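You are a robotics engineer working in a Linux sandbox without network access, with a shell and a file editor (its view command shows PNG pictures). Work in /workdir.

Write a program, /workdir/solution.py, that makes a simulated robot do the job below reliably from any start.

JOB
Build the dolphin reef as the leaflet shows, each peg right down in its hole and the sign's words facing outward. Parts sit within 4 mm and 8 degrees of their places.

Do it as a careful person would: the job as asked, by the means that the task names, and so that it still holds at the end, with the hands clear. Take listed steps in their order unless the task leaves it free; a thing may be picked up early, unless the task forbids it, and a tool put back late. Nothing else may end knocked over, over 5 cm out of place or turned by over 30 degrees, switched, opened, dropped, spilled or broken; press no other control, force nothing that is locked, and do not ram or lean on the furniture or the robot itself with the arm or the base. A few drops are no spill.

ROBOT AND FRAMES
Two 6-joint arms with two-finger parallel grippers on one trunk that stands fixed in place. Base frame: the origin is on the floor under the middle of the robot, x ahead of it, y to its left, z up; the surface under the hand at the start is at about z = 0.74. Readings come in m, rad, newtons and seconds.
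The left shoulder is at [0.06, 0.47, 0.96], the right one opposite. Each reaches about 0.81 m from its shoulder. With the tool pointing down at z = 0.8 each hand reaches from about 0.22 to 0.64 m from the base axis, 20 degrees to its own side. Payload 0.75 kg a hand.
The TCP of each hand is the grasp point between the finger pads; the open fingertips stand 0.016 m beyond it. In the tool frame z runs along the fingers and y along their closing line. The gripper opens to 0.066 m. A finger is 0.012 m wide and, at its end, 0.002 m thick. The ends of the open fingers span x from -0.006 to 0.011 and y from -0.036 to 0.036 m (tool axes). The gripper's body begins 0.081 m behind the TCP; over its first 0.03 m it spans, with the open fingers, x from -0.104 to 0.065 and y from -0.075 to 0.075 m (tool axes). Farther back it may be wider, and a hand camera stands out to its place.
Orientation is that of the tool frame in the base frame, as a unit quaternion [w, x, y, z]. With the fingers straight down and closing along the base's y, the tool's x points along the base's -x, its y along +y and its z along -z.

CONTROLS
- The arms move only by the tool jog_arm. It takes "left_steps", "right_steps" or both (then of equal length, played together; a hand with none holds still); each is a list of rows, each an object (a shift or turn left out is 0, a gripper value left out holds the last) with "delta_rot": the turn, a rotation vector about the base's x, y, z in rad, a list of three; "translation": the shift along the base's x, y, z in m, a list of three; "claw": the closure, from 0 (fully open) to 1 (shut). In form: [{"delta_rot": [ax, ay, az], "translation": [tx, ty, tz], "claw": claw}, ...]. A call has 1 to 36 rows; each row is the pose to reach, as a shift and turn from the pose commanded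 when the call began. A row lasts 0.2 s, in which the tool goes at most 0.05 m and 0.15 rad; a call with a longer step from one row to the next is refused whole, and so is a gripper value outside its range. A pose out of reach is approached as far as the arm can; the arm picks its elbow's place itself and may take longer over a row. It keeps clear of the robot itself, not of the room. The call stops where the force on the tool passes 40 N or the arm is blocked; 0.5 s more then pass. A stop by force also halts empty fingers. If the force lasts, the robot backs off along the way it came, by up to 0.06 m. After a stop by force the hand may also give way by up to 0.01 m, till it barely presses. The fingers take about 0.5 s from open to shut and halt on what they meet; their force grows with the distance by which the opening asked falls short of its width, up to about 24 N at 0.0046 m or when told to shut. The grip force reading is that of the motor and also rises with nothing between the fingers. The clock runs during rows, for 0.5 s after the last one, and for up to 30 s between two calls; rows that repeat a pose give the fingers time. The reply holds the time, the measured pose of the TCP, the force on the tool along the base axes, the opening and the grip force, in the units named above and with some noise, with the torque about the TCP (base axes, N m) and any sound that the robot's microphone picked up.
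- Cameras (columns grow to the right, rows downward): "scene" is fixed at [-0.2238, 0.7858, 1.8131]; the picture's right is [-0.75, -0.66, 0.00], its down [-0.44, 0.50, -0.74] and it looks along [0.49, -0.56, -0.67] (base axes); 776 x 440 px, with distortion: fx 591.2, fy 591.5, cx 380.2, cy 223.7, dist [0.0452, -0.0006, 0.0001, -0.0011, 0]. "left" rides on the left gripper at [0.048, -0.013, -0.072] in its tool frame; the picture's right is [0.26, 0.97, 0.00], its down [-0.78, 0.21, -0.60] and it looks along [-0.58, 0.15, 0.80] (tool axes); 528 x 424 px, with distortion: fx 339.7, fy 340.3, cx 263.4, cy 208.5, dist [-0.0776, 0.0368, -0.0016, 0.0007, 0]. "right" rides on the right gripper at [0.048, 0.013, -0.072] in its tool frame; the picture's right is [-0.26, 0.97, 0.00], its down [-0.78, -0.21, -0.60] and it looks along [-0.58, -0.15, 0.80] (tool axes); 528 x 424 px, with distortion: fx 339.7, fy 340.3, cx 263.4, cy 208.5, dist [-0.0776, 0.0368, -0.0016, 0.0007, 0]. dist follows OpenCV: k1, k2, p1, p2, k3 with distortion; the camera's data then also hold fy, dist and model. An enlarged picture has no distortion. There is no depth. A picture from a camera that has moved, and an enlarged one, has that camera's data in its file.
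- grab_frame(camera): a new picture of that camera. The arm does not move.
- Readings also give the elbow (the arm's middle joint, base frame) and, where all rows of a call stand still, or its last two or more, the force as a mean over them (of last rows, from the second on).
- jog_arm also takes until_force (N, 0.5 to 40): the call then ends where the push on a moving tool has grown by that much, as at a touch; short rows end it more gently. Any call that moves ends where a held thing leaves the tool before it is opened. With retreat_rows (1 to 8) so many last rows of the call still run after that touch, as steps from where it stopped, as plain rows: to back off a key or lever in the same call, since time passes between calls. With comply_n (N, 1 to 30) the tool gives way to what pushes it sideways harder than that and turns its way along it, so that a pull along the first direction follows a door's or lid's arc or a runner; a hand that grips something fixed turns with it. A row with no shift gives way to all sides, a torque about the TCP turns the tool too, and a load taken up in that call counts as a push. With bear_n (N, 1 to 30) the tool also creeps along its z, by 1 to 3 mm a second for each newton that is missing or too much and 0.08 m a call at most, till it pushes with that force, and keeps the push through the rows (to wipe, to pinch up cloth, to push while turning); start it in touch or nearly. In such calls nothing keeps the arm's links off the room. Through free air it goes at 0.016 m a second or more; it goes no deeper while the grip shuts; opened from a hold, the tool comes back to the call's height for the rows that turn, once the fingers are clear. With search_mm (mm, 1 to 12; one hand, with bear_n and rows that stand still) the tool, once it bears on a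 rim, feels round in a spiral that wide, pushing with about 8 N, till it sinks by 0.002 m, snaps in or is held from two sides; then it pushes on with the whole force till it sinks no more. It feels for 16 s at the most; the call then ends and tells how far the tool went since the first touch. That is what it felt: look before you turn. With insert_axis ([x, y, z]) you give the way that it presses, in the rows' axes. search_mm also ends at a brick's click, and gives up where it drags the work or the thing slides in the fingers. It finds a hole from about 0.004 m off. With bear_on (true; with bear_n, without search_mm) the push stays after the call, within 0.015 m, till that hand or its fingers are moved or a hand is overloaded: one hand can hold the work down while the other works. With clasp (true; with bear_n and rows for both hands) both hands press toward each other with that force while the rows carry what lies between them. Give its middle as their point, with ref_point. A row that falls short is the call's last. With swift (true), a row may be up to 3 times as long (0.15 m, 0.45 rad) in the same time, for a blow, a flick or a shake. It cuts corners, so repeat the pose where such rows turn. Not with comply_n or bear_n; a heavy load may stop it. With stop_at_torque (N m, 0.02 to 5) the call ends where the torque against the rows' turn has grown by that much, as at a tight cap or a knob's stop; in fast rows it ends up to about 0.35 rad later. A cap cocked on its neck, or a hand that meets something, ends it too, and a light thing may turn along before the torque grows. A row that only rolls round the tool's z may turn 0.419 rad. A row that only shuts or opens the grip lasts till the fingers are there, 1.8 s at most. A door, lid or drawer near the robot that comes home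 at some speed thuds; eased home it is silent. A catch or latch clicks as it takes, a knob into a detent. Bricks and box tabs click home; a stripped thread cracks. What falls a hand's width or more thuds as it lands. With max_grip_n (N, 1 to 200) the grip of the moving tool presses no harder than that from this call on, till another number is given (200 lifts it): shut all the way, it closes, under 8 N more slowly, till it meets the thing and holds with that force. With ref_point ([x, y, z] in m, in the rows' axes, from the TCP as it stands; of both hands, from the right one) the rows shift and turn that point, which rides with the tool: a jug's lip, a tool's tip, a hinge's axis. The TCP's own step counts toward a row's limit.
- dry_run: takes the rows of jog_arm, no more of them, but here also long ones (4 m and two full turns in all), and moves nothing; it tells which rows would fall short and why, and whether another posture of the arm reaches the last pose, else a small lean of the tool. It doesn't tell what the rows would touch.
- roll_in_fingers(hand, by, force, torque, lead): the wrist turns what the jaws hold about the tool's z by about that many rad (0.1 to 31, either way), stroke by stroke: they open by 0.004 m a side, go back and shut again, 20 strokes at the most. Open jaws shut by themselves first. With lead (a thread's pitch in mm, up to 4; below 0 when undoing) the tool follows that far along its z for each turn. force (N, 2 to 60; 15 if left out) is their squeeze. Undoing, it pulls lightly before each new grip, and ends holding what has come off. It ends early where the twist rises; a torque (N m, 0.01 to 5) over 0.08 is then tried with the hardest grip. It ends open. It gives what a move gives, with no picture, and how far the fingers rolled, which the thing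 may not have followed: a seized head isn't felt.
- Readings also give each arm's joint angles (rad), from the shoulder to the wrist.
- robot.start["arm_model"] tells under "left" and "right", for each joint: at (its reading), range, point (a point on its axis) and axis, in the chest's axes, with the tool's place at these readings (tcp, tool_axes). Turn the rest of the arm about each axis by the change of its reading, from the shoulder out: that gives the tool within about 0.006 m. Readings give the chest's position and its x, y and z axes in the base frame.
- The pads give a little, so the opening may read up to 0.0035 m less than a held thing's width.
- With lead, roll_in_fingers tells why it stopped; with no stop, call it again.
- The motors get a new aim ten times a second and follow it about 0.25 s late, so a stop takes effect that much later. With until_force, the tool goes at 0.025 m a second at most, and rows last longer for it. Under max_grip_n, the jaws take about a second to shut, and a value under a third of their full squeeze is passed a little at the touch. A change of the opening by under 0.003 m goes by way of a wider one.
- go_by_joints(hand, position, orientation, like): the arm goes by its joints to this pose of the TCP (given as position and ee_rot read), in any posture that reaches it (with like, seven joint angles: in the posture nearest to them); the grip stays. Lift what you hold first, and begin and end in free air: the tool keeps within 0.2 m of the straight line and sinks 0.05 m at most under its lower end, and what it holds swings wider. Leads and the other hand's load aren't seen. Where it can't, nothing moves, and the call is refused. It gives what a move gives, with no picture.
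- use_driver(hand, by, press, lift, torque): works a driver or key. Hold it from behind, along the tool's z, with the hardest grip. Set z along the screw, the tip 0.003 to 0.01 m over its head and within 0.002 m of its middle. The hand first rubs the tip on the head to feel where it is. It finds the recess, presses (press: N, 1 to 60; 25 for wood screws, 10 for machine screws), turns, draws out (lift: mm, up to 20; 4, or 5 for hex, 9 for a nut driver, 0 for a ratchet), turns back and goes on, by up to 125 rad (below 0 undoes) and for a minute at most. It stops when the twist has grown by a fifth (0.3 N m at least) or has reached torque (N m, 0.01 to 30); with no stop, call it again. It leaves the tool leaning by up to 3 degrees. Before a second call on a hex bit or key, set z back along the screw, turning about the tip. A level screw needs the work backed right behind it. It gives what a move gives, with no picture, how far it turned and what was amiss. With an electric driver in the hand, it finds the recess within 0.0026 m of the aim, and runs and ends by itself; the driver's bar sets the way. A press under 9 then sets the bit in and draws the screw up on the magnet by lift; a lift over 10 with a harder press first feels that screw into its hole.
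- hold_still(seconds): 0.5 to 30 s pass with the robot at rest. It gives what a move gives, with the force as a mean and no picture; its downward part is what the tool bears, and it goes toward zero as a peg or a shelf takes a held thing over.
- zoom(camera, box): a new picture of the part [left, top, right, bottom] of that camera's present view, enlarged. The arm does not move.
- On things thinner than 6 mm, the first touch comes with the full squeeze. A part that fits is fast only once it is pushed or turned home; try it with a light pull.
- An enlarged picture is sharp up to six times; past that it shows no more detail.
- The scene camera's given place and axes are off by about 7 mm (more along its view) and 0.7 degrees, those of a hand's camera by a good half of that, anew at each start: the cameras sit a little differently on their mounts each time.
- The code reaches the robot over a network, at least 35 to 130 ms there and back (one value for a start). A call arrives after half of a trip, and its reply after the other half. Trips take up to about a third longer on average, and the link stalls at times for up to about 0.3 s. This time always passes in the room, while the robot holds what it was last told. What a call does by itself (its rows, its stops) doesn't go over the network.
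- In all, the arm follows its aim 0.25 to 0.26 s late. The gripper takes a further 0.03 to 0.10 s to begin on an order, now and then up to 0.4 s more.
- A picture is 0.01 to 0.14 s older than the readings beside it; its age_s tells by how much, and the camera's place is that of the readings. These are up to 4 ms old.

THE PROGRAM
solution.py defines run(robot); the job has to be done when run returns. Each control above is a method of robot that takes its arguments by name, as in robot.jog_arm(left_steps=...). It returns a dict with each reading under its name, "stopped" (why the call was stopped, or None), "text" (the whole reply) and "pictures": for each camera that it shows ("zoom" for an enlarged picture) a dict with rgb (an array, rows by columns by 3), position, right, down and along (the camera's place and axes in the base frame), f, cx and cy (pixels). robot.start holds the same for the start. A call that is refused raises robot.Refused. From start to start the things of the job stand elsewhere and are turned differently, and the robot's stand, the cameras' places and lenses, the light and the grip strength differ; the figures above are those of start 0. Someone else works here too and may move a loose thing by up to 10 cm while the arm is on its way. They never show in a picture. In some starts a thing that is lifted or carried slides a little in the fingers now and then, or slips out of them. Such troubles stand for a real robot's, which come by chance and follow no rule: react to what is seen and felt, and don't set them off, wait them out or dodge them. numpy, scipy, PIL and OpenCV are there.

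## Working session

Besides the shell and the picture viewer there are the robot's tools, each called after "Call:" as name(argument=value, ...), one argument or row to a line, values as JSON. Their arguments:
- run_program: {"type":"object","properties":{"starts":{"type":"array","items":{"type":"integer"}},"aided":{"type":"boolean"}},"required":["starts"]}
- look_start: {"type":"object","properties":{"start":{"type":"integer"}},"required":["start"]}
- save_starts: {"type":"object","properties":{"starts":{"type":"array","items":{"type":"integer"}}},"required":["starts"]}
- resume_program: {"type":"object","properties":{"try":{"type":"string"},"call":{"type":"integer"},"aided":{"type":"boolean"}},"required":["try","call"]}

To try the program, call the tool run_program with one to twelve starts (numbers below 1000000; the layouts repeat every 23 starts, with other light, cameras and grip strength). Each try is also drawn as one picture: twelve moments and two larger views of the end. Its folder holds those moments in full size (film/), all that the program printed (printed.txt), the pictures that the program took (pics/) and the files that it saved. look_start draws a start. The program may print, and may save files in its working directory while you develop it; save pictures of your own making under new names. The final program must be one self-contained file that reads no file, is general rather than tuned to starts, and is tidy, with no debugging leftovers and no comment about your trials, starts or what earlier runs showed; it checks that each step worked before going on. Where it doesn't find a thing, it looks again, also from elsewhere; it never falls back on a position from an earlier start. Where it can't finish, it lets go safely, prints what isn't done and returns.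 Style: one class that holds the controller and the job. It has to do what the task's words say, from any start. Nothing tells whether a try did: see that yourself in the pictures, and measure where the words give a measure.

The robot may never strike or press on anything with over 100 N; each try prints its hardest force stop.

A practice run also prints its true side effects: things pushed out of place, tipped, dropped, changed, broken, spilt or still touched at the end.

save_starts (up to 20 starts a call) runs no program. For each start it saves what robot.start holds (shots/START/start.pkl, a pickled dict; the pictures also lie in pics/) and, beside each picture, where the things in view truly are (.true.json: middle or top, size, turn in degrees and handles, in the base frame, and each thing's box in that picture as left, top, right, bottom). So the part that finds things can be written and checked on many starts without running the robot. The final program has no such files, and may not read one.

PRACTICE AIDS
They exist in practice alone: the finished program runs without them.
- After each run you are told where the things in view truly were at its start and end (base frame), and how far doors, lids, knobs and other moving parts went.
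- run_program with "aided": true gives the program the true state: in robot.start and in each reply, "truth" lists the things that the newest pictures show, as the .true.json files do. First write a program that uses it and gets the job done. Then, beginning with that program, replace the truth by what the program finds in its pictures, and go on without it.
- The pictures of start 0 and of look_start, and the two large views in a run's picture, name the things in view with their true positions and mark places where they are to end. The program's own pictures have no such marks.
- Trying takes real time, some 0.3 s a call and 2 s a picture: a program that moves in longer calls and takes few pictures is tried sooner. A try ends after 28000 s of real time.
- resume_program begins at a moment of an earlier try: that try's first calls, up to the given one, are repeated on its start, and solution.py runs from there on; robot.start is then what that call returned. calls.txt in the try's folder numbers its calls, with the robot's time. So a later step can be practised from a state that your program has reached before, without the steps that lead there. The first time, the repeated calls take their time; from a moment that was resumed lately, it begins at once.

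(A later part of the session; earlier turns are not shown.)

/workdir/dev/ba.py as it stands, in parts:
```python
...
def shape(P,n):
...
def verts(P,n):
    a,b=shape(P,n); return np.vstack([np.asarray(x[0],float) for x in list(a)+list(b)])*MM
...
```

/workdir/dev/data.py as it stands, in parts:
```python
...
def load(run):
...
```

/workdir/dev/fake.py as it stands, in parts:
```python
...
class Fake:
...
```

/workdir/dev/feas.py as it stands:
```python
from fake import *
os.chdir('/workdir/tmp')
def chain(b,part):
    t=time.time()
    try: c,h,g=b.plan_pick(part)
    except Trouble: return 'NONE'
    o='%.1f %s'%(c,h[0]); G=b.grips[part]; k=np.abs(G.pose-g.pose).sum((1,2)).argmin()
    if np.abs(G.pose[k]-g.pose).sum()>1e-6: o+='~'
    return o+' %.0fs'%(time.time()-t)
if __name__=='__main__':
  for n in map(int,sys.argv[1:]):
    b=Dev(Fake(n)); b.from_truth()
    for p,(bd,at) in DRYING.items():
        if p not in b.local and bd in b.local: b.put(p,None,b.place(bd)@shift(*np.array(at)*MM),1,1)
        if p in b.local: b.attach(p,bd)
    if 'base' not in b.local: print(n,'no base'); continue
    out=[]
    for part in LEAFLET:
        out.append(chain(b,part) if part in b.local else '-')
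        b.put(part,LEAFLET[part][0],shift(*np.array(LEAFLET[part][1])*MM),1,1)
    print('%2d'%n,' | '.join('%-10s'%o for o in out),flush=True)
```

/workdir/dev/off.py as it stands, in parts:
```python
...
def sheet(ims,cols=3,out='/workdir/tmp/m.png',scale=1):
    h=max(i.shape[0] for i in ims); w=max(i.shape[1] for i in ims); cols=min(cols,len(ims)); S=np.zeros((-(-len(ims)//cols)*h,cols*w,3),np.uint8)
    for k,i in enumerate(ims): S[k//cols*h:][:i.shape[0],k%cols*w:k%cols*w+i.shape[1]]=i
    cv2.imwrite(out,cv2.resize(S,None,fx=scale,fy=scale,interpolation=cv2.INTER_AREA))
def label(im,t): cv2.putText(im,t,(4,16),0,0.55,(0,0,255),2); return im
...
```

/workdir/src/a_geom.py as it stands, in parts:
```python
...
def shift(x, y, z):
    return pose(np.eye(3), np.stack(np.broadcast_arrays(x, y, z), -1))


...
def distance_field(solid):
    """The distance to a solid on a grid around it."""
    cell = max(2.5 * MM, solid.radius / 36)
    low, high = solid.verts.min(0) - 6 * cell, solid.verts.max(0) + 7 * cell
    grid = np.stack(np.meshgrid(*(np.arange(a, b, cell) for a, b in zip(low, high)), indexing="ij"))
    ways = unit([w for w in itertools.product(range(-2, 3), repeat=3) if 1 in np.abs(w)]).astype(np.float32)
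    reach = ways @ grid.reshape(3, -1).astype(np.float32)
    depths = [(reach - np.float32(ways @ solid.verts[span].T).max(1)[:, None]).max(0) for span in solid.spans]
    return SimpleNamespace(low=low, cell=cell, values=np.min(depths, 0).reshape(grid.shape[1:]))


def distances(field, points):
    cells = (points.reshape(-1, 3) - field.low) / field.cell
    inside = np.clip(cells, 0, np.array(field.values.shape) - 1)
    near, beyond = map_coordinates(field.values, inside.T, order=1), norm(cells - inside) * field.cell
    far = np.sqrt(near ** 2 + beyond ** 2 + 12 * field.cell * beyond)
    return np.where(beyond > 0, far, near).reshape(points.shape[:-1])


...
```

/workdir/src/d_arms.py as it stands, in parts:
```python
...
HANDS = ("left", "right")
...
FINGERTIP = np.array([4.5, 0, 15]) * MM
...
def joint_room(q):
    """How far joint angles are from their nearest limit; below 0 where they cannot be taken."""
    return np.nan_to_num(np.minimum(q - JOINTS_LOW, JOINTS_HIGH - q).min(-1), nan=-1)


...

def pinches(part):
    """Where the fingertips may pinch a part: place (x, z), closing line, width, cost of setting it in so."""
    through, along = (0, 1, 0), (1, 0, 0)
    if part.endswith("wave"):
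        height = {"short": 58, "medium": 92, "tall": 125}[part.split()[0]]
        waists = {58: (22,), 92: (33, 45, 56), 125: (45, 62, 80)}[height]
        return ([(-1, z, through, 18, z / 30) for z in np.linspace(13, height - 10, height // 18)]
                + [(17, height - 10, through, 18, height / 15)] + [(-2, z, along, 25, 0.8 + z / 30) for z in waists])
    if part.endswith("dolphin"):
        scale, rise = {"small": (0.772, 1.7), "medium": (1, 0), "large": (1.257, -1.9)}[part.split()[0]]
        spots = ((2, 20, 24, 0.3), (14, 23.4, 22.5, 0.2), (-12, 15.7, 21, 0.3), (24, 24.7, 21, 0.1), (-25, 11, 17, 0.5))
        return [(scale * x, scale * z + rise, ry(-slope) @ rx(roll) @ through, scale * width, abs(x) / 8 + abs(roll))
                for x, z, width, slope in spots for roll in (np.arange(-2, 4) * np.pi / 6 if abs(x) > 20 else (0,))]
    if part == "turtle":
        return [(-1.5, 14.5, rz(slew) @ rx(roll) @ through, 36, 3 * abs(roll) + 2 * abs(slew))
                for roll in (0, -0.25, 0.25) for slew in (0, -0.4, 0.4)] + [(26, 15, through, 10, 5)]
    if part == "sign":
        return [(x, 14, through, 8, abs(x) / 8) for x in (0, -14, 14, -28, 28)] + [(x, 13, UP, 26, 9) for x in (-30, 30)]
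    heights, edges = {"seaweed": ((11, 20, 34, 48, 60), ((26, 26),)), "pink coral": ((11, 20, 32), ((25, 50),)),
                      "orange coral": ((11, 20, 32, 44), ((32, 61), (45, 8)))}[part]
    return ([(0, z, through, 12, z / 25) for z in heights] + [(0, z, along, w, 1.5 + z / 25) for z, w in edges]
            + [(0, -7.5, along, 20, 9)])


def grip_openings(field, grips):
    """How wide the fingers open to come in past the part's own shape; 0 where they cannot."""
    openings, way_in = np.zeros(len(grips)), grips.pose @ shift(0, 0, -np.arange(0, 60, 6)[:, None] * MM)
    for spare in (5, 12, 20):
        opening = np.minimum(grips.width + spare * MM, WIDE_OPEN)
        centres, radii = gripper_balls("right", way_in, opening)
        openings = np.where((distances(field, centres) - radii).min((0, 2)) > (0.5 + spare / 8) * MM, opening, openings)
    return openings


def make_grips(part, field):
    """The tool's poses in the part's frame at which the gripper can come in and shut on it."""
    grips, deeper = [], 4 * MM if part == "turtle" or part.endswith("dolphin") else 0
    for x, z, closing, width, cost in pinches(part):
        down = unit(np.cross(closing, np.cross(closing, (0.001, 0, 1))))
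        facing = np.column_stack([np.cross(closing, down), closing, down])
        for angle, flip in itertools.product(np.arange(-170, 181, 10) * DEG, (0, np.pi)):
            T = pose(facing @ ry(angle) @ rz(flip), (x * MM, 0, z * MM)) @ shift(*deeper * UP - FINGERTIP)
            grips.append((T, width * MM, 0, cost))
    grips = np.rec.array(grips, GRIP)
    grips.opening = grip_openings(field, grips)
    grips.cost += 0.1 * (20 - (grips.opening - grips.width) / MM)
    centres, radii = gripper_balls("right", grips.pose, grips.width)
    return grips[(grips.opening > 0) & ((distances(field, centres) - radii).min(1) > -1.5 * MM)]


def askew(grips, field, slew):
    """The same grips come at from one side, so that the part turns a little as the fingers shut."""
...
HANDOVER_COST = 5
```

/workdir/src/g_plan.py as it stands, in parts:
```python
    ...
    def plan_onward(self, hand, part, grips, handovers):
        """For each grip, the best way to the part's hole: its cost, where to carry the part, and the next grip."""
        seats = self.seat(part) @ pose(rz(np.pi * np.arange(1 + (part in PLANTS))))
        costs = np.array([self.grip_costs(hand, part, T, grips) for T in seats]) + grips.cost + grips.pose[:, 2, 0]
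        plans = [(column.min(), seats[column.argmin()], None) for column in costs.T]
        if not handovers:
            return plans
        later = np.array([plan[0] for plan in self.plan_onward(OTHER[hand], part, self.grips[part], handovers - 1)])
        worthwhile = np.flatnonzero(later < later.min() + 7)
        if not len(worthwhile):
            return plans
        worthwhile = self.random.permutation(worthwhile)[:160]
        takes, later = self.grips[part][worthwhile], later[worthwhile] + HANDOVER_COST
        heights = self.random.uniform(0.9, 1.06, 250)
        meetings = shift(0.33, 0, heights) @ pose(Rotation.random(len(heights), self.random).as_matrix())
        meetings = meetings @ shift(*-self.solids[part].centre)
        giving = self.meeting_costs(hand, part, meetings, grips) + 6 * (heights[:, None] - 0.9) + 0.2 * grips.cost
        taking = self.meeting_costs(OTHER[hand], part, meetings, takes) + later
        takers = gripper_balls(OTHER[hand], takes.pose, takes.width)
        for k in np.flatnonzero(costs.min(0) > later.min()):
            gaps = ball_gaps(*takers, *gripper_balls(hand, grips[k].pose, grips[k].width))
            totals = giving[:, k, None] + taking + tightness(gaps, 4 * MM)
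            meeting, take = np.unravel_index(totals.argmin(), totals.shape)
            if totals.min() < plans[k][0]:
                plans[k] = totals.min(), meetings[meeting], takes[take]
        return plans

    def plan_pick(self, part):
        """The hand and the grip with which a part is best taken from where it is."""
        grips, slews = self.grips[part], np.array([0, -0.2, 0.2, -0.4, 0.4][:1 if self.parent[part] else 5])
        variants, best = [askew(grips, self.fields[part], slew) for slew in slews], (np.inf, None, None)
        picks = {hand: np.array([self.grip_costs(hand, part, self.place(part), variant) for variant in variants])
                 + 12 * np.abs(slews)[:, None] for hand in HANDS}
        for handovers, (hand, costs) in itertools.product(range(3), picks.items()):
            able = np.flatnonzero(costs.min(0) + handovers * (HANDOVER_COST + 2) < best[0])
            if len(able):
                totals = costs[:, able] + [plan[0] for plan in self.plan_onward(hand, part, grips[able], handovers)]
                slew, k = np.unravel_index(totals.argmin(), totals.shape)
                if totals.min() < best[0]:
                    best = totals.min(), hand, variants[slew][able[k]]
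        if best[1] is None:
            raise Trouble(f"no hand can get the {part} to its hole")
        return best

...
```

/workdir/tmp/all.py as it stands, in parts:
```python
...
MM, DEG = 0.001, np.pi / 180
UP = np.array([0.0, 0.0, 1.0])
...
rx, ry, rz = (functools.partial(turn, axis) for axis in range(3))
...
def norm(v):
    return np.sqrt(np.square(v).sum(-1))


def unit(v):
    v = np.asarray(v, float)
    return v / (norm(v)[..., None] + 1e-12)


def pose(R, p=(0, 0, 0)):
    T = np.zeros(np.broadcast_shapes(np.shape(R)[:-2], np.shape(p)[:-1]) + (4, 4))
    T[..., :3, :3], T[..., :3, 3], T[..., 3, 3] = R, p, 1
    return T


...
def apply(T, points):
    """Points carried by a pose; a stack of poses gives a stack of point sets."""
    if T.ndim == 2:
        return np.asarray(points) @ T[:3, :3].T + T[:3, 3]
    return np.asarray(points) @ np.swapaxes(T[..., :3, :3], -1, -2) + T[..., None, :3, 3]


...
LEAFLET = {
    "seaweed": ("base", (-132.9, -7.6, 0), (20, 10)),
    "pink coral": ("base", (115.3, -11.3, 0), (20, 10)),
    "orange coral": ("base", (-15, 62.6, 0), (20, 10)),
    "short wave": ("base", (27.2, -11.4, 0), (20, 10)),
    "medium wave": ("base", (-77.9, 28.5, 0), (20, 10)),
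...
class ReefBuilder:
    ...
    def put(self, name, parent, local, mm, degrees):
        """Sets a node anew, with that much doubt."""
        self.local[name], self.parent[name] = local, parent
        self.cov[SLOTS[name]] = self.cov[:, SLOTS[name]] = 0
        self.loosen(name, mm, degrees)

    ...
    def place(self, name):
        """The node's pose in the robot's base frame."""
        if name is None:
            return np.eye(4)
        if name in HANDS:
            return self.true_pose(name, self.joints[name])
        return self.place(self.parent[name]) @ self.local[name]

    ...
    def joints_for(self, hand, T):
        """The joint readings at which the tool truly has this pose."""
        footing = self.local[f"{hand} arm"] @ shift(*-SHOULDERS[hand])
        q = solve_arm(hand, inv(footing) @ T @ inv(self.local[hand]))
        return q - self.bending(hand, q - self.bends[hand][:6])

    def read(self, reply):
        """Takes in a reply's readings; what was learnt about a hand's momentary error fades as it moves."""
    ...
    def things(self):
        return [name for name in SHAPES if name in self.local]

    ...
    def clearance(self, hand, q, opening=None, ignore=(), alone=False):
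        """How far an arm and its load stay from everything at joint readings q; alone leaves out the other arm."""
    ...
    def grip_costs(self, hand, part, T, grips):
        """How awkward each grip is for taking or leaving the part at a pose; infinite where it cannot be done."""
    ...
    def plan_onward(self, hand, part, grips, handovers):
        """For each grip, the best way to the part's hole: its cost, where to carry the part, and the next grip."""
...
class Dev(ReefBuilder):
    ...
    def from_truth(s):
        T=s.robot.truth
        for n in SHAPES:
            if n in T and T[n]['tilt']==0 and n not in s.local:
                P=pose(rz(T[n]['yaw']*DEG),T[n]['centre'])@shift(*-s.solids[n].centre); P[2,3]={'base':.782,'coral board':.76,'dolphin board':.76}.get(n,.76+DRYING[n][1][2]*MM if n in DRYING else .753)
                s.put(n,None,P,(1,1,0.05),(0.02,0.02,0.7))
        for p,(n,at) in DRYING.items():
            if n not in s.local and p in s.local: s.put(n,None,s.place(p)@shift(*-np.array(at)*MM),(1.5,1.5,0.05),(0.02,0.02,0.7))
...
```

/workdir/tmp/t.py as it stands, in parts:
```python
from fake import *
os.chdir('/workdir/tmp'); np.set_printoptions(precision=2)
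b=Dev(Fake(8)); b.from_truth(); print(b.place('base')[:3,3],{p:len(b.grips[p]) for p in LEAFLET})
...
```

```bash
cd /workdir && python3 - <<'EOF'
s=open('src/d_arms.py').read()
a=s.index('def pinches(part):'); b=s.index('def grip_openings')
s=s[:a]+'''def pinches(part):
    """Where the fingertips may pinch a part, in mm: the middle, the span between them, the cost of holding it so."""
    def flat(thickness, faces, rims):
        return ([((x, 0, z), (0, thickness, 0), cost) for x, z, cost in faces]
                + [(((a + x) / 2, 0, (b + z) / 2), (x - a, 0, z - b), cost) for a, b, x, z, cost in rims])

    if part.endswith("wave"):
        top = {"short": 58, "medium": 92, "tall": 125}[part.split()[0]]
        return flat(18, [(-1, z, z / 35) for z in np.linspace(13, top - 10, top // 18)] + [(18, top - 10, top / 20)],
                    [(-15, z, 10, z, 0.8 + z / 35) for z in {58: (22,), 92: (36, 54), 125: (45, 62, 80)}[top]]
                    + [(-15, top - 16, 30, top - 16, 1 + top / 35), (-13, top - 6, 28.5, top - 20, 2 + top / 35)])
    if part.endswith("dolphin"):
        scale, rise = {"small": (0.772, 1.7), "medium": (1, 0), "large": (1.257, -1.9)}[part.split()[0]]
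        spots = ((2, 20, 24, 0.3), (14, 23.4, 22.5, 0.2), (-12, 15.7, 21, 0.3), (24, 24.7, 21, 0.1), (-25, 11, 17, 0.5))
        return [((scale * x, 0, scale * z + rise), ry(-slope) @ rx(roll) @ (0, scale * width, 0), abs(x) / 8)
                for x, z, width, slope in spots for roll in (np.arange(-2, 4) * np.pi / 6 if abs(x) > 20 else (0,))]
    if part == "turtle":
        return [((-1.5, 0, 14.5), rz(slew) @ rx(roll) @ (0, 36, 0), 3 * abs(roll) + 2 * abs(slew))
                for roll in (0, -0.25, 0.25) for slew in (0, -0.4, 0.4)] + [
            ((26, 0, 15), (0, 10, 0), 7), ((16.5, 24, 10), (8, 0, 0), 12), ((16.5, -24, 10), (8, 0, 0), 12)]
    if part == "sign":
        return flat(8, [(x, 14, abs(x) / 8) for x in (0, -14, 14, -28, 28)], [(x, 0, x, 26, 9) for x in (-31, 31)])
    faces, rims = {
        "seaweed": ([(0, 11), (0, 20), (0, 34), (0, 48), (0, 60)], [(-13, 26, 13, 26), (-18, 52, 12.5, 36)]),
        "pink coral": ([(0, 11), (0, 20), (0, 32), (18, 21)], [(-25, 25, 25, 25), (-15.3, 36.2, 17.7, 14.1)]),
        "orange coral": ([(0, 11), (0, 20), (0, 32), (0, 44), (25, 30)],
                         [(-30.5, 34, 30.5, 34), (-19.5, 43.4, 27.5, 24.4), (-2.8, 50.5, 27, 23.6)])}[part]
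    faces, rims = {*faces, *((-x, z) for x, z in faces)}, {*rims, *((-x, z, -a, b) for a, b, x, z in rims)}
    return flat(12, [(x, z, z / 25 + abs(x) / 10) for x, z in sorted(faces)],
                [(a, b, x, z, 2.5 + abs(z - b) / 25) for a, b, x, z in sorted(rims)])


'''+s[b:]
s=s.replace('''    for x, z, closing, width, cost in pinches(part):
        down = unit(np.cross(closing, np.cross(closing, (0.001, 0, 1))))
        facing = np.column_stack([np.cross(closing, down), closing, down])
''','''    for middle, span, cost in pinches(part):
        down = unit(np.cross(span, np.cross(span, (0.001, 0, 1))))
        facing = np.column_stack([np.cross(unit(span), down), unit(span), down])
''').replace('(x * MM, 0, z * MM)) @','np.array(middle) * MM) @').replace('grips.append((T, width * MM, 0, cost))','grips.append((T, norm(span) * MM, 0, cost))')
open('src/d_arms.py','w').write(s)
EOF
sed -i "/arm_model/d" tmp/t.py; cat >> tmp/t.py <<'EOF'
for part in LEAFLET:
    g=b.grips[part]; d=4*MM if part=='turtle' or part.endswith('dolphin') else 0; P=apply(g.pose,(FINGERTIP-d*UP)[None])[:,0]*1000
    print(part,[int(((norm(P-m)<.1)&(abs(g.pose[:,:3,1]@unit(sp))>.999)).sum()) for m,sp,c in pinches(part)])
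EOF
./py tmp/t.py | grep -v "dolphin  *|"; ./py dev/feas.py 1 3 8 9 22
```

```text
[ 0.6  -0.06  0.78] {'seaweed': 431, 'pink coral': 542, 'orange coral': 664, 'short wave': 408, 'medium wave': 569, 'tall wave': 597, 'sign': 456, 'turtle': 183, 'small dolphin': 426, 'medium dolphin': 427, 'large dolphin': 425}
[ 0.6  -0.06  0.78]
orange coral    | l d=0.810 n=0  | r d=0.759 n=14 4.5 [ 4. 34.] w50 [ 1.08  0.84 -0.78  0.45]
medium wave     | l d=0.745 n=4 5.6 [ 8. 76.] w45 [ 1.17  0.7  -1.36  0.85] | r d=0.771 n=6 5.9 [ 8. 79.] w43 [ 1.13  0.67 -1.06  0.69]
tall wave       | l d=0.858 n=0  | r d=0.711 n=30 2.3 [-2. 62.] w25 [ 0.93  1.   -0.89  0.67]
(0.548, -0.008, 0.782)
orange coral    | l d=0.741 n=18 4.6 [-4. 34.] w50 [ 1.04  0.84 -0.46  0.56] | r d=0.750 n=22 4.2 [-4. 34.] w50 [ 1.07  0.86 -0.9   0.53]
medium wave     | l d=0.677 n=47 1.7 [-1. 65.] w18 [0.98 0.89 0.93 1.05] | r d=0.768 n=0 
tall wave       | l d=0.789 n=0  | r d=0.696 n=77 2.2 [-2. 62.] w25 [ 0.91  1.03 -0.94  0.75]
(0.548, -0.058, 0.782)
orange coral    | l d=0.773 n=0  | r d=0.719 n=38 3.8 [-4. 34.] w50 [ 0.98  0.89 -0.09  0.64]
medium wave     | l d=0.708 n=29 2.5 [-1. 82.] w18 [1.06 0.77 1.11 1.03] | r d=0.734 n=20 4.3 [ 8. 76.] w45 [ 1.11  0.81 -1.39  0.93]
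tall wave       | l d=0.824 n=0  | r d=0.669 n=107 1.0 [-1. 33.] w18 [1.06 0.84 0.94 1.11]
(0.548, -0.108, 0.782)
orange coral    | l d=0.807 n=0  | r d=0.691 n=87 3.0 [ 0. 44.] w12 [1.15 0.73 1.13 1.13]
medium wave     | l d=0.741 n=0  | r d=0.701 n=44 2.4 [-1. 82.] w18 [1.04 0.81 1.13 1.03]
tall wave       | l d=0.861 n=0  | r d=0.645 n=122 0.7 [-1. 33.] w18 [1.   0.97 0.96 1.14]
1 short wave [0.669, 0.187, 0.775] 172.0 0.6715429993678736 -24.924115218849565
3 short wave [0.688, 0.298, 0.775] 122.0 0.6511282515756783 -15.316859820876703
3 turtle [0.717, -0.271, 0.759] -108.0 0.6864765108872991 16.851137252060067
9 short wave [0.681, 0.242, 0.775] -92.0 0.6615323121359984 -20.160698450693847
22 short wave [0.735, 0.351, 0.775] -129.0 0.6854093667291103 -9.998294916558411
8 medium wave [0.754, 0.29, 0.792] 6.0 0.7169630394936687 -14.540185231487422
seaweed [72, 72, 72, 72, 72, 8, 55, 8]
pink coral [72, 72, 72, 72, 72, 72, 55, 55]
orange coral [72, 72, 72, 72, 72, 72, 72, 28, 52, 28, 52]
short wave [72, 72, 72, 72, 0, 60, 60]
medium wave [72, 72, 72, 72, 66, 61, 0, 32, 62, 60]
tall wave [56, 64, 72, 72, 57, 58, 56, 0, 44, 0, 58, 60]
sign [72, 72, 72, 72, 72, 48, 48]
turtle [51, 0, 0, 40, 0, 18, 40, 18, 0, 16, 0, 0]
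small dolphin [45, 40, 52, 31, 16, 55, 16, 32, 23, 0, 34, 48, 34, 0, 0]
medium dolphin [44, 47, 53, 21, 26, 53, 30, 23, 3, 0, 38, 51, 38, 0, 0]
large dolphin [43, 43, 54, 24, 42, 54, 41, 23, 1, 0, 32, 38, 30, 0, 0]
 1 1.4 l 1s   | 7.9 l 2s   | 7.2 l 1s   | 14.5 l 3s  | 3.9 l 1s   | 2.6 r 2s   | 0.5 r 0s   | 3.6 r 0s   | 0.9 r 0s   | 4.5 r 0s   | 3.0 r 0s  
 3 0.8 l 1s   | 8.1 l 2s   | 6.8 l 0s   | 12.6 l 2s  | 2.4 l 2s   | -          | 0.5 r 0s   | NONE       | 1.9 r 0s   | 5.6 r 0s   | 3.1 r 0s  
 8 1.9 l 2s   | 7.7 l 2s   | 11.7 l 1s  | 8.7 l 3s   | 14.0 l 2s  | 10.8 l 2s  | 0.4 r 0s   | 11.9 r~ 1s | 6.7 r 0s   | 5.6 r 0s   | 4.3 r 0s  
 9 1.0 l 2s   | 7.8 l 2s   | 11.0 l 1s  | NONE       | 4.2 l 2s   | 10.6 l 3s  | 0.4 r 0s   | 1.1 r 1s   | 1.1 r 0s   | 4.4 r 0s   | 3.2 r 0s  
22 6.4 l 1s   | 7.8 l 2s   | 7.7 l 1s   | 6.6 l 1s   | 1.9 l 2s   | 10.0 l 3s  | 0.4 r 0s   | 3.3 r 1s   | 6.8 r 0s   | 4.1 r 0s   | 3.7 r 0s  
```

```bash
cd /workdir && python3 - <<'EOF'
s=open('src/a_geom.py').read()
a=s.index('    ways = unit([w for w in itertools.product(range(-2, 3)'); b=s.index('def distances(')
s=s[:a]+'''    points, values = grid.reshape(3, -1).astype(np.float32), np.inf
    compass = unit([way for way in itertools.product((-1, 0, 1), repeat=3) if any(way)])
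    for span, planes in zip(solid.spans, solid.planes):
        ways = np.float32(np.vstack([compass, planes[:, :3]]))
        values = np.minimum(values, (ways @ points - np.float32(ways @ solid.verts[span].T).max(1)[:, None]).max(0))
    return SimpleNamespace(low=low, cell=cell, values=values.reshape(grid.shape[1:]))


'''+s[b:]
open('src/a_geom.py','w').write(s)
s=open('src/d_arms.py').read()
s=s.replace('''    return grips[(grips.opening > 0) & ((distances(field, centres) - radii).min(1) > -1.5 * MM)]''','''    slack = np.where(radii < 3 * MM, 2.5 * MM, 1.2 * MM)
    return grips[(grips.opening > 0) & np.all(distances(field, centres) > radii - slack, 1)]''')
open('src/d_arms.py','w').write(s)
EOF
rm tmp/df_*; time ./py tmp/t.py | tail -11; cat > tmp/t2.py <<'EOF'
from fake import *
os.chdir('/workdir/tmp'); np.set_printoptions(precision=2)
for n,part,h in ((3,'turtle','right'),(9,'short wave','left'),(8,'turtle','right')):
    b=Dev(Fake(n)); b.from_truth(); T=b.place(part); print(n,part,T[:3,3],{k:b.place(k)[:3,3] for k in b.things() if norm((b.place(k)-T)[:3,3])<.22})
    for p in list(LEAFLET)[:list(LEAFLET).index(part)]: b.put(p,LEAFLET[p][0],shift(*np.array(LEAFLET[p][1])*MM),1,1)
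    for slew in (0,-.2,.2,-.4,.4):
        g=askew(b.grips[part],b.fields[part],slew); g=g[g.opening>0]; q=b.joints_for(h,T@g.pose); ok=joint_room(q)>0; g=g[ok]; q=q[ok]
        if not ok.any(): continue
        c=b.clearance(h,q,g.opening,(part,),True); k=c.argmax(); who=max(b.things(),key=lambda t:b.clearance(h,q[k],g.opening[k],(part,t),True))
        print('  ',slew,ok.sum(),c.max()*1000,who,q[k],g.pose[k][:3,2],g.width[k])
EOF
./py tmp/t2.py
```

```text
seaweed [72, 72, 72, 72, 72, 42, 56, 42]
pink coral [72, 72, 72, 72, 72, 72, 52, 52]
orange coral [72, 72, 72, 72, 72, 72, 72, 28, 52, 28, 52]
short wave [72, 72, 72, 72, 20, 60, 60]
medium wave [72, 72, 72, 72, 66, 61, 36, 35, 62, 60]
tall wave [56, 64, 72, 72, 56, 58, 56, 42, 44, 42, 58, 60]
sign [72, 72, 72, 72, 72, 48, 48]
turtle [51, 3, 3, 40, 0, 18, 40, 18, 0, 16, 2, 1]
small dolphin [45, 52, 53, 40, 43, 55, 43, 40, 42, 8, 33, 47, 33, 8, 2]
medium dolphin [44, 49, 53, 42, 46, 55, 47, 42, 44, 34, 37, 51, 37, 34, 40]
large dolphin [43, 43, 53, 44, 50, 54, 49, 44, 44, 39, 27, 51, 27, 39, 36]
3 turtle [ 0.72 -0.27  0.75] {'turtle': array([ 0.72, -0.27,  0.75]), 'medium dolphin': array([ 0.53, -0.31,  0.79]), 'large dolphin': array([ 0.62, -0.35,  0.79]), 'dolphin board': array([ 0.53, -0.36,  0.76])}
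   0 5 -2.311790697276592 large dolphin [ 0.27  1.1   0.8   0.16  0.68 -0.75] [-0.38  0.39 -0.84] 0.036000000000000004
   -0.2 5 2.4015108495950703 large dolphin [ 0.24  1.13  0.73  0.32  0.77 -1.06] [-0.45  0.31 -0.84] 0.036000000000000004
   0.2 4 2.683722078800202 large dolphin [ 0.23  1.13  0.73  0.32  0.77 -1.07] [-0.45  0.31 -0.84] 0.036000000000000004
   -0.4 1 -2.439372576773166 large dolphin [ 0.27  1.1   0.81  0.16  0.68 -0.75] [-0.38  0.39 -0.84] 0.036000000000000004
9 short wave [0.68 0.24 0.75] {'short wave': array([0.68, 0.24, 0.75]), 'tall wave': array([0.71, 0.31, 0.75]), 'coral board': array([0.52, 0.23, 0.76])}
   0 36 22.969834251074253 seaweed [ 0.48  0.88  1.42 -1.94  0.41  2.21] [ 0.    0.87 -0.5 ] 0.045
   -0.2 25 25.433335219764455 tall wave [ 0.49  0.88  1.31 -1.33  0.42  1.23] [-0.05  0.79 -0.61] 0.043797830996523096
   0.2 29 16.581098090914974 seaweed [ 0.54  0.93  1.3  -1.59  0.6   2.  ] [-0.17  0.85 -0.5 ] 0.045
   -0.4 14 18.94439857205562 tall wave [ 0.43  0.84  1.39 -1.51  0.2   1.25] [ 0.11  0.79 -0.61] 0.0437978309965231
   0.4 56 10.853056352081351 seaweed [ 0.56  1.    1.03 -1.03  0.79  1.56] [-0.3   0.71 -0.64] 0.045
8 turtle [ 0.39 -0.3   0.75] {'sign': array([ 0.52, -0.36,  0.76]), 'turtle': array([ 0.39, -0.3 ,  0.75])}
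   0 104 22.9257020021464 seaweed [0.44 0.36 2.14 0.   0.64 2.77] [-0.  0. -1.] 0.01
   -0.2 76 22.42587200206349 seaweed [ 0.47  0.44  2.    0.    0.71 -0.14] [-0.  0. -1.] 0.036000000000000004
   0.2 81 22.425872002063265 seaweed [ 0.47  0.44  2.    0.    0.7  -0.53] [-0. -0. -1.] 0.036000000000000004
   -0.4 36 20.694711301755945 seaweed [ 0.56  0.97  1.23 -0.19  1.8   2.94] [ 0.77 -0.   -0.64] 0.036000000000000004
   0.4 30 20.694711301755834 seaweed [ 0.57  0.96  1.23 -0.18  1.8   2.95] [ 0.77  0.   -0.64] 0.036000000000000004
real	0m9.285s
user	0m8.394s
sys	0m0.858s
```

```bash
cd /workdir && ./py dev/feas.py 3 8 9; cat runs/009_start10/dev.txt | sed -n 20,75p | cut -c1-220
```

```text
 3 0.8 l 2s   | 8.1 l 2s   | 6.8 l 1s   | 12.1 l 2s  | 2.4 l 2s   | -          | 0.5 r 0s   | NONE       | 1.9 r 0s   | 5.6 r 0s   | 3.1 r 0s  
 8 1.9 l 2s   | 7.7 l 2s   | 11.6 l 1s  | 8.7 l 2s   | 14.0 l 1s  | 11.1 l 2s  | 0.4 r 0s   | 11.9 r~ 1s | 4.0 r 0s   | 5.6 r 0s   | 3.8 r 0s  
 9 1.0 l 1s   | 7.8 l 2s   | 11.0 l 1s  | NONE       | 4.2 l 2s   | 10.2 l 3s  | 0.4 r 0s   | 1.1 r 1s   | 1.2 r 0s   | 4.1 r 0s   | 3.1 r 0s  
[26 55s] seaweed closed 11.50 12.00 32.60
[28 57s]   fit#15 left camera left finger -1 0.53 [-0.  -0.1  0.  -0.  -0.  -0. ]; left finger +1 0.68 [-0. -0. -0. -0. -0. -0.] 0.0s
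[28 57s]   fit#16 left camera  0.0s
[28 57s]   fit#17 left camera seaweed 0.65 [ 0.3  0.   0.   0.  -0.4  0.2] 0.1s
[33 78s]   fit#18 right camera base 0.78 [ 1.3 -0.6 -2.6 -0.  -0.3  0. ]; coral board 0.64 [ 1.4 -0.6 -4.2 -0.  -0.3  0. ] 0.2s
[34 78s]   fit#19 right camera base 0.80 [ 0.1  0.  -0.1  0.1  0.   0. ]; coral board 0.66 [0.1 0.1 0.1 0.1 0.  0. ] 0.0s
[34 78s]   fit#20 right camera seaweed 0.66 [-0.3 -0.1  0.5  0.   0.1  0.1] 0.1s
[35 78s]   fit#21 left camera base 0.82 [-0.6  0.4 -0.4 -0.1  0.1  0. ] 0.1s
[35 78s]   fit#22 left camera seaweed 0.55 [ 0.  0.  0.  0.  0. -0.] 0.0s
[35 78s] hover [-2.3 -1.8 30.8 -0.3  0.4  0.1] in hand [-0.3 -0.1  1.4  0.   0.5  0. ]
[37 80s]   fit#23 right camera base 0.74 [-0.1 -0.1 -0.2 -0.   0.   0. ]; coral board 0.66 [-0.1 -0.2  0.  -0.   0.   0. ] 0.1s
[37 80s]   fit#24 right camera seaweed 0.58 [-0.3  0.1  0.   0.  -0.   0. ] 0.0s
[38 80s]   fit#25 left camera base 0.72 [-0.2 -0.1  0.   0.  -0.  -0. ] 0.1s
[38 80s]   fit#26 left camera seaweed 0.55 [ 0.  0.  0. -0.  0. -0.] 0.0s
[38 80s] hover [-1.2  0.4 15.5  0.1  0.3  0. ] in hand [-0.4 -0.1  1.5  0.1  0.5  0. ]
[39 81s]  align [-0.4  0.8 12.7  0.2  0.1 -0. ]
[40 83s]  align [ 0.3  0.9 15.4  0.2 -0.1 -0.1]
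[41 84s]  align [-1.6 -1.2 12.8 -0.2  0.3  0. ]
[42 85s]  align [-0.8 -1.1 13.5 -0.2  0.2  0. ]
[43 86s]  align [ 0.2  1.2 16.4  0.3 -0.  -0.1]
[44 88s]  peck 0 4 [ 0.2  1.2 16.4] -> [ 0.7  0.7 11.7  0.  -0.4  0.1] [10.0, -3.2, 10.8]
[45 89s]  align [-0.1 -0.2 13.7 -0.1  0.3  0.1]
[46 91s]  peck 1 0 [-0.1 -0.2 13.7] -> [-0.2 -0.1  6.2 -0.   0.2  0.2] [-0.6, -0.4, 3.9]
[47 91s]   fit#27 left camera base 0.65 [-0.5 -0.1  0.1  0.1  0.  -0. ] 0.2s
[47 91s]   fit#28 left camera seaweed 0.56 [-0.4 -0.1  0.  -0.3  1.  -0. ] 0.1s
[48 91s]   fit#29 right camera base 0.72 [-0.1  0.2  0.1  0.   0.   0. ]; coral board 0.68 [-0.1 -0.   0.2  0.   0.   0. ] 0.1s
[48 91s]   fit#30 right camera seaweed 0.59 [-0.1  0.1 -0.1  0.1 -0.6  0.1] 0.1s
[48 91s] after peck [-0.3 -0.1  6.  -0.3  0.6  0.3] slip [ 0.2  0.  -0.1  0.1  0.5 -0.2]
[49 94s] down [ 0.8  0.8 -0.5 -0.3 -0.5  0.1]
[50 94s]   fit#31 left camera base 0.62 [ 0.5 -0.  -0.2  0.  -0.  -0.1] 0.1s
[50 94s]   fit#32 left camera seaweed 0.58 [-0.5 -0.1  0.1 -0.2  1.2  0. ] 0.1s
[51 94s]   fit#33 right camera base 0.73 [ 0.1 -0.1 -0.  -0.  -0.  -0. ]; coral board 0.65 [ 0.1  0.1 -0.1 -0.  -0.  -0. ] 0.1s
[51 94s]   fit#34 right camera seaweed 0.58 [ 0.4  0.2  0.1  0.1 -0.5 -0.1] 0.1s
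[51 94s] after down [ 0.1  0.7 -0.1 -0.4  0.2  0.1] slip [ 0.  -0.  -0.   0.1  0.6 -0. ]
[56 100s]   fit#35 left camera sign 0.35 [-0.4  0.  -0.7 -0.2  0.1  0. ]; turtle 0.72 [ 0.5  0.   0.4  0.1 -0.2 -0. ]; small dolphin 0.49 ; medium dolphin 0.29 ; large dolphin 0.39 ; base 0.70 ; dolphin board 0.45  0.2s
[56 100s]   fit#36 left camera seaweed 0.77 [ 0.  -0.  -0.4  0.3 -0.2  0.5] 0.0s
[57 100s]   fit#37 right camera base 0.75 [ 0.  0. -0.  0.  0.  0.]; coral board 0.74 [0.  0.  0.2 0.  0.  0. ] 0.1s
[57 100s]   fit#38 right camera seaweed 0.73 [-0.   0.   0.3  0.  -0.2  0.1] 0.0s
[57 100s] end [-0.3  0.4  0.1  0.  -0.   0.3]
[57 100s] short wave no direct plan
[57 100s] sign right 0.71 [-0.2  0.  -1. ] [ 0.  0. 14.]
[60 113s] pre [ 1.4 -0.6 -0.3 -0.1 -0.1  0. ]
[61 113s]   fit#39 right camera right finger -1 0.63 [-0.   0.   0.1 -0.   0.  -0. ]; right finger +1 0.89 [-0. -0.  0. -0.  0. -0.] 0.0s
[61 113s]   fit#40 right camera seaweed 0.37 [ 1.1  0.3 -0.5  0.  -0.   0. ]; pink coral 0.46 [ 1.2  0.1 -0.6  0.  -0.   0.1]; orange coral 0.11 ; short wave 0.56 ; medium wave 0.43 ; tall wave 0.34 ; turtle 0.43 ; mediu
[61 113s]   fit#41 right camera sign 0.50 [ 0.  -0.1  0.1 -0.  -0.  -0.1] 0.0s
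[63 116s] mid [-0.5  0.3  0.6  0.2 -0.3 -0.1]
[64 118s] at [ 2.1  0.6  1.8  0.1 -0.4 -0.2]
[65 119s] fix [-0.3  0.   0.6  0.  -0.3  0.4]
[66 119s]   fit#42 right camera medium dolphin 0.41 [ 0.5 -0.3 -0.4 -0.   0.  -0. ]; base 0.54 [ 0.4 -0.3 -0.3 -0.   0.  -0. ]; dolphin board 0.60  0.2s
[66 119s]   fit#43 right camera sign 0.51 [ 0.2 -0.1  0.1 -0.  -0.   0. ] 0.0s
[67 121s] sign closed 6.80 8.00 32.90
[69 123s]   fit#44 right camera right finger -1 0.53 [-0. -0. -0.  0.  0.  0.]; right finger +1 0.45 [-0.   0.1 -0.   0.   0.   0. ] 0.0s
[69 123s]   fit#45 right camera medium dolphin 0.50 [ 0.4  0.1 -0.2  0.  -0.  -0. ]; base 0.55 [ 0.4  0.4 -0.3  0.  -0.  -0.1]; dolphin board 0.75  0.1s
[69 123s]   fit#46 right camera sign 0.44 [ 0.1 -0.3  0.4 -0.3  0.2  0.2] 0.2s
[73 138s]   fit#47 left camera base 0.75 [-0.4 -0.2  0.4  0.   0.  -0. ]; dolphin board 0.82 [-0.4 -0.4  0.1  0.   0.  -0. ] 0.1s
[74 138s]   fit#48 left camera base 0.81 [-0.1  0.  -0.  -0.   0.  -0.1] 0.1s
```

```bash
cd /workdir && sed -i 's/np.arange(-170, 181, 10) \* DEG, (0, np.pi))/np.arange(0, 360, 5 if part == "turtle" else 10) * DEG, (0, np.pi))/' src/d_arms.py && cat > tmp/t2.py <<'EOF'
from fake import *
os.chdir('/workdir/tmp'); np.set_printoptions(precision=2)
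for n,part,h in ((3,'turtle','right'),(9,'short wave','left'),(8,'turtle','right')):
    b=Dev(Fake(n)); b.from_truth(); T=b.place(part); print(n,part,T[:3,3])
    for p in list(LEAFLET)[:list(LEAFLET).index(part)]: b.put(p,LEAFLET[p][0],shift(*np.array(LEAFLET[p][1])*MM),1,1)
    G=b.grips[part]; c=np.min([b.grip_costs(h,part,T,askew(G,b.fields[part],slew))+12*abs(slew) for slew in (0,-.2,.2,-.4,.4)],0); k=np.argsort(c)[:4]
    for i in k: print(' pick',c[i].round(1),apply(G.pose[i],FINGERTIP)*1000,G.pose[i][:3,2],G.width[i].round(3),[round(b.plan_onward(h,part,G[[i]],m)[0][0],1) for m in range(3)])
    for hh in HANDS:
        c=np.array([p[0] for p in b.plan_onward(hh,part,G,0)])
        for i in np.argsort(c)[:3]: print(' place',hh,np.isfinite(c).sum(),c[i].round(1),apply(G.pose[i],FINGERTIP)*1000,G.pose[i][:3,2],G.width[i].round(3))
EOF
./py tmp/t2.py
```

```text
3 turtle [ 0.72 -0.27  0.75]
 pick 5.4 [ 16.5  -22.31   6.37] [ 0.    0.42 -0.91] 0.008 [np.float64(inf), np.float64(inf), np.float64(inf)]
 pick 6.9 [-3.19  0.9  10.99] [-0.42  0.22 -0.88] 0.036 [np.float64(inf), np.float64(inf), np.float64(inf)]
 pick 7.0 [-2.71  1.49 10.99] [-0.3   0.37 -0.88] 0.036 [np.float64(inf), np.float64(inf), np.float64(inf)]
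 pick inf [24.97  0.   18.86] [-0.26  0.    0.97] 0.01 [np.float64(inf), np.float64(10.2), np.float64(10.1)]
 place left 32 0.5 [-0.14  0.   10.74] [ 0.34  0.   -0.94] 0.036
 place left 32 0.7 [-0.47  0.   10.64] [ 0.26  0.   -0.97] 0.036
 place left 32 1.2 [-0.47  0.   10.64] [ 0.26  0.   -0.97] 0.036
 place right 7 2.8 [-4.07  0.   11.44] [-0.64  0.   -0.77] 0.036
 place right 7 3.3 [-4.33  0.   11.67] [-0.71  0.   -0.71] 0.036
 place right 7 4.9 [-3.8   0.81 11.33] [-0.57  0.2  -0.79] 0.036
9 short wave [0.68 0.24 0.75]
 pick 0.4 [ 7.75  0.   45.  ] [-0.24  0.64 -0.73] 0.044 [np.float64(inf), np.float64(inf), np.float64(inf)]
 pick 0.5 [ 7.75  0.   45.  ] [-0.24  0.64 -0.73] 0.044 [np.float64(inf), np.float64(inf), np.float64(inf)]
 pick 0.5 [ 7.75  0.   45.  ] [-0.21  0.77 -0.61] 0.044 [np.float64(inf), np.float64(inf), np.float64(inf)]
 pick 0.5 [ 7.75  0.   45.  ] [-0.21  0.77 -0.61] 0.044 [np.float64(inf), np.float64(inf), np.float64(inf)]
 place left 0 inf [-1.  0. 13.] [-0.  0. -1.] 0.018
 place left 0 inf [-1.  0. 13.] [-0.  0. -1.] 0.018
 place left 0 inf [-1.  0. 13.] [-0.17  0.   -0.98] 0.018
 place right 72 0.5 [-1.   0.  30.5] [-0.64  0.   -0.77] 0.018
 place right 72 0.5 [-1.  0. 13.] [-0.5   0.   -0.87] 0.018
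 place right 72 0.6 [-1.   0.  30.5] [-0.5   0.   -0.87] 0.018
8 turtle [ 0.39 -0.3   0.75]
 pick 0.1 [-0.14  0.   10.74] [ 0.34  0.   -0.94] 0.036 [np.float64(inf), np.float64(inf), np.float64(inf)]
 pick 0.1 [-0.47  0.   10.64] [ 0.26  0.   -0.97] 0.036 [np.float64(inf), np.float64(inf), np.float64(inf)]
 pick 0.1 [ 0.19  0.   10.87] [ 0.42  0.   -0.91] 0.036 [np.float64(inf), np.float64(inf), np.float64(inf)]
 pick 0.1 [-0.81  0.   10.56] [ 0.17  0.   -0.98] 0.036 [np.float64(inf), np.float64(inf), np.float64(inf)]
 place left 7 3.3 [ 1.84  1.41 12.81] [ 0.83  0.35 -0.42] 0.036
 place left 7 3.3 [ 1.52  1.28 12.2 ] [ 0.75  0.32 -0.57] 0.036
 place left 7 3.5 [ 1.69  1.35 12.5 ] [ 0.8   0.34 -0.5 ] 0.036
 place right 6 5.0 [-3.8   0.81 11.33] [-0.57  0.2  -0.79] 0.036
 place right 6 5.2 [-4.33  0.   11.67] [-0.71  0.   -0.71] 0.036
 place right 6 5.3 [-3.5   0.86 11.15] [-0.5   0.21 -0.84] 0.036
```

```bash
cd /workdir && python3 - <<'EOF'
s=open('src/d_arms.py').read()
s=s.replace('''    for middle, span, cost in pinches(part):
''','''    length, width = LEAFLET[part][2]
    for middle, span, cost in pinches(part) + [((0, 0, -7), (length, 0, 0), 6), ((0, 0, -7), (0, width, 0), 5)]:
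''').replace('''for slew in (0, -0.4, 0.4)] + [
            ((26, 0, 15), (0, 10, 0), 7), ((16.5, 24, 10), (8, 0, 0), 12), ((16.5, -24, 10), (8, 0, 0), 12)]''','''for slew in (0, -0.4, 0.4)] + [((26, 0, 15), (0, 10, 0), 12)]''')
open('src/d_arms.py','w').write(s)
s=open('src/g_plan.py').read()
s=s.replace('''        worthwhile = np.flatnonzero(later < later.min() + 7)
        if not len(worthwhile):
            return plans
        worthwhile = self.random.permutation(worthwhile)[:160]
        takes, later = self.grips[part][worthwhile], later[worthwhile] + HANDOVER_COST
''','''        ranked = np.argsort(later)[:np.isfinite(later).sum()]
        if not len(ranked):
            return plans
        tried = np.r_[ranked[:90], self.random.permutation(ranked[90:])[:90]]
        takes, later = self.grips[part][tried], later[tried] + HANDOVER_COST
''').replace('itertools.product(range(3), picks','itertools.product(range(5), picks')
open('src/g_plan.py','w').write(s)
EOF
./py dev/feas.py 3 8 9
```

```text
 3 0.8 l 2s   | 7.7 l 2s   | 6.8 l 1s   | 11.7 l 2s  | 2.4 l 2s   | -          | 0.5 r 0s   | 23.9 r~ 4s | 1.9 r 0s   | 5.6 r 0s   | 3.1 r 0s  
 8 1.9 l 2s   | 8.0 l 2s   | 11.7 l 1s  | 8.6 l 2s   | 13.9 l 2s  | 10.7 l 2s  | 0.4 r 0s   | 10.0 r~ 2s | 4.0 r 0s   | 5.6 r 0s   | 3.8 r 0s  
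 9 1.0 l 2s   | 7.9 l 2s   | 11.0 l 1s  | 21.4 l 12s | 4.2 l 2s   | 10.4 l 2s  | 0.4 r 0s   | 0.8 r 1s   | 1.2 r 0s   | 4.1 r 0s   | 3.1 r 0s  
```

```bash
cd /workdir && grep -n -A22 "def park" dev/rig.py | cut -c1-220; cat > tmp/t.py <<'EOF'
from fake import *
np.set_printoptions(precision=2)
ims=[]
for n in range(26):
    p=pickle.load(open(f'shots/{n}/start.pkl','rb'))['pictures']['scene']; ims.append(label(cv2.resize(p['rgb'][:,:,::-1],(388,220),interpolation=cv2.INTER_AREA),'%d %s f%d'%(n,np.round(p['position'],1),p['f'])))
sheet(ims[:24],4)
EOF
./py tmp/t.py
```

```text
80:def park(g,h):
81-    C=g.robot.start['pictures']['scene']['position']
82-    X=np.array([[x,y,0.78] for x in np.linspace(0.27,0.77,8) for y in np.linspace(-0.55,0.5,16)]); D=X-C; D/=np.linalg.norm(D,axis=1)[:,None]
83-    best=None
84-    for az in ((0,-0.5,-1,-1.5,0.8,1.4) if h=='left' else (0.2,0.7,1.3)):
85-        for q2 in (-0.9,-0.5,0,0.4):
86-            for e in (1.2,1.6):
87-                q=np.array([az,q2,e-q2,0,np.pi-e-0.2,0]); P=spheres(h,q)
88-                if P[-3,2]<0.98: continue
89-                V=P-C; d=np.linalg.norm(np.cross(D[:,None],V[None]),axis=2).min(1)
90-                c=(d<0.05).sum()+0.5*abs(az)+0.5*abs(q2)
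91-                if best is None or c<best[0]: best=(c,q)
92-    g.goq(h,best[1])
```

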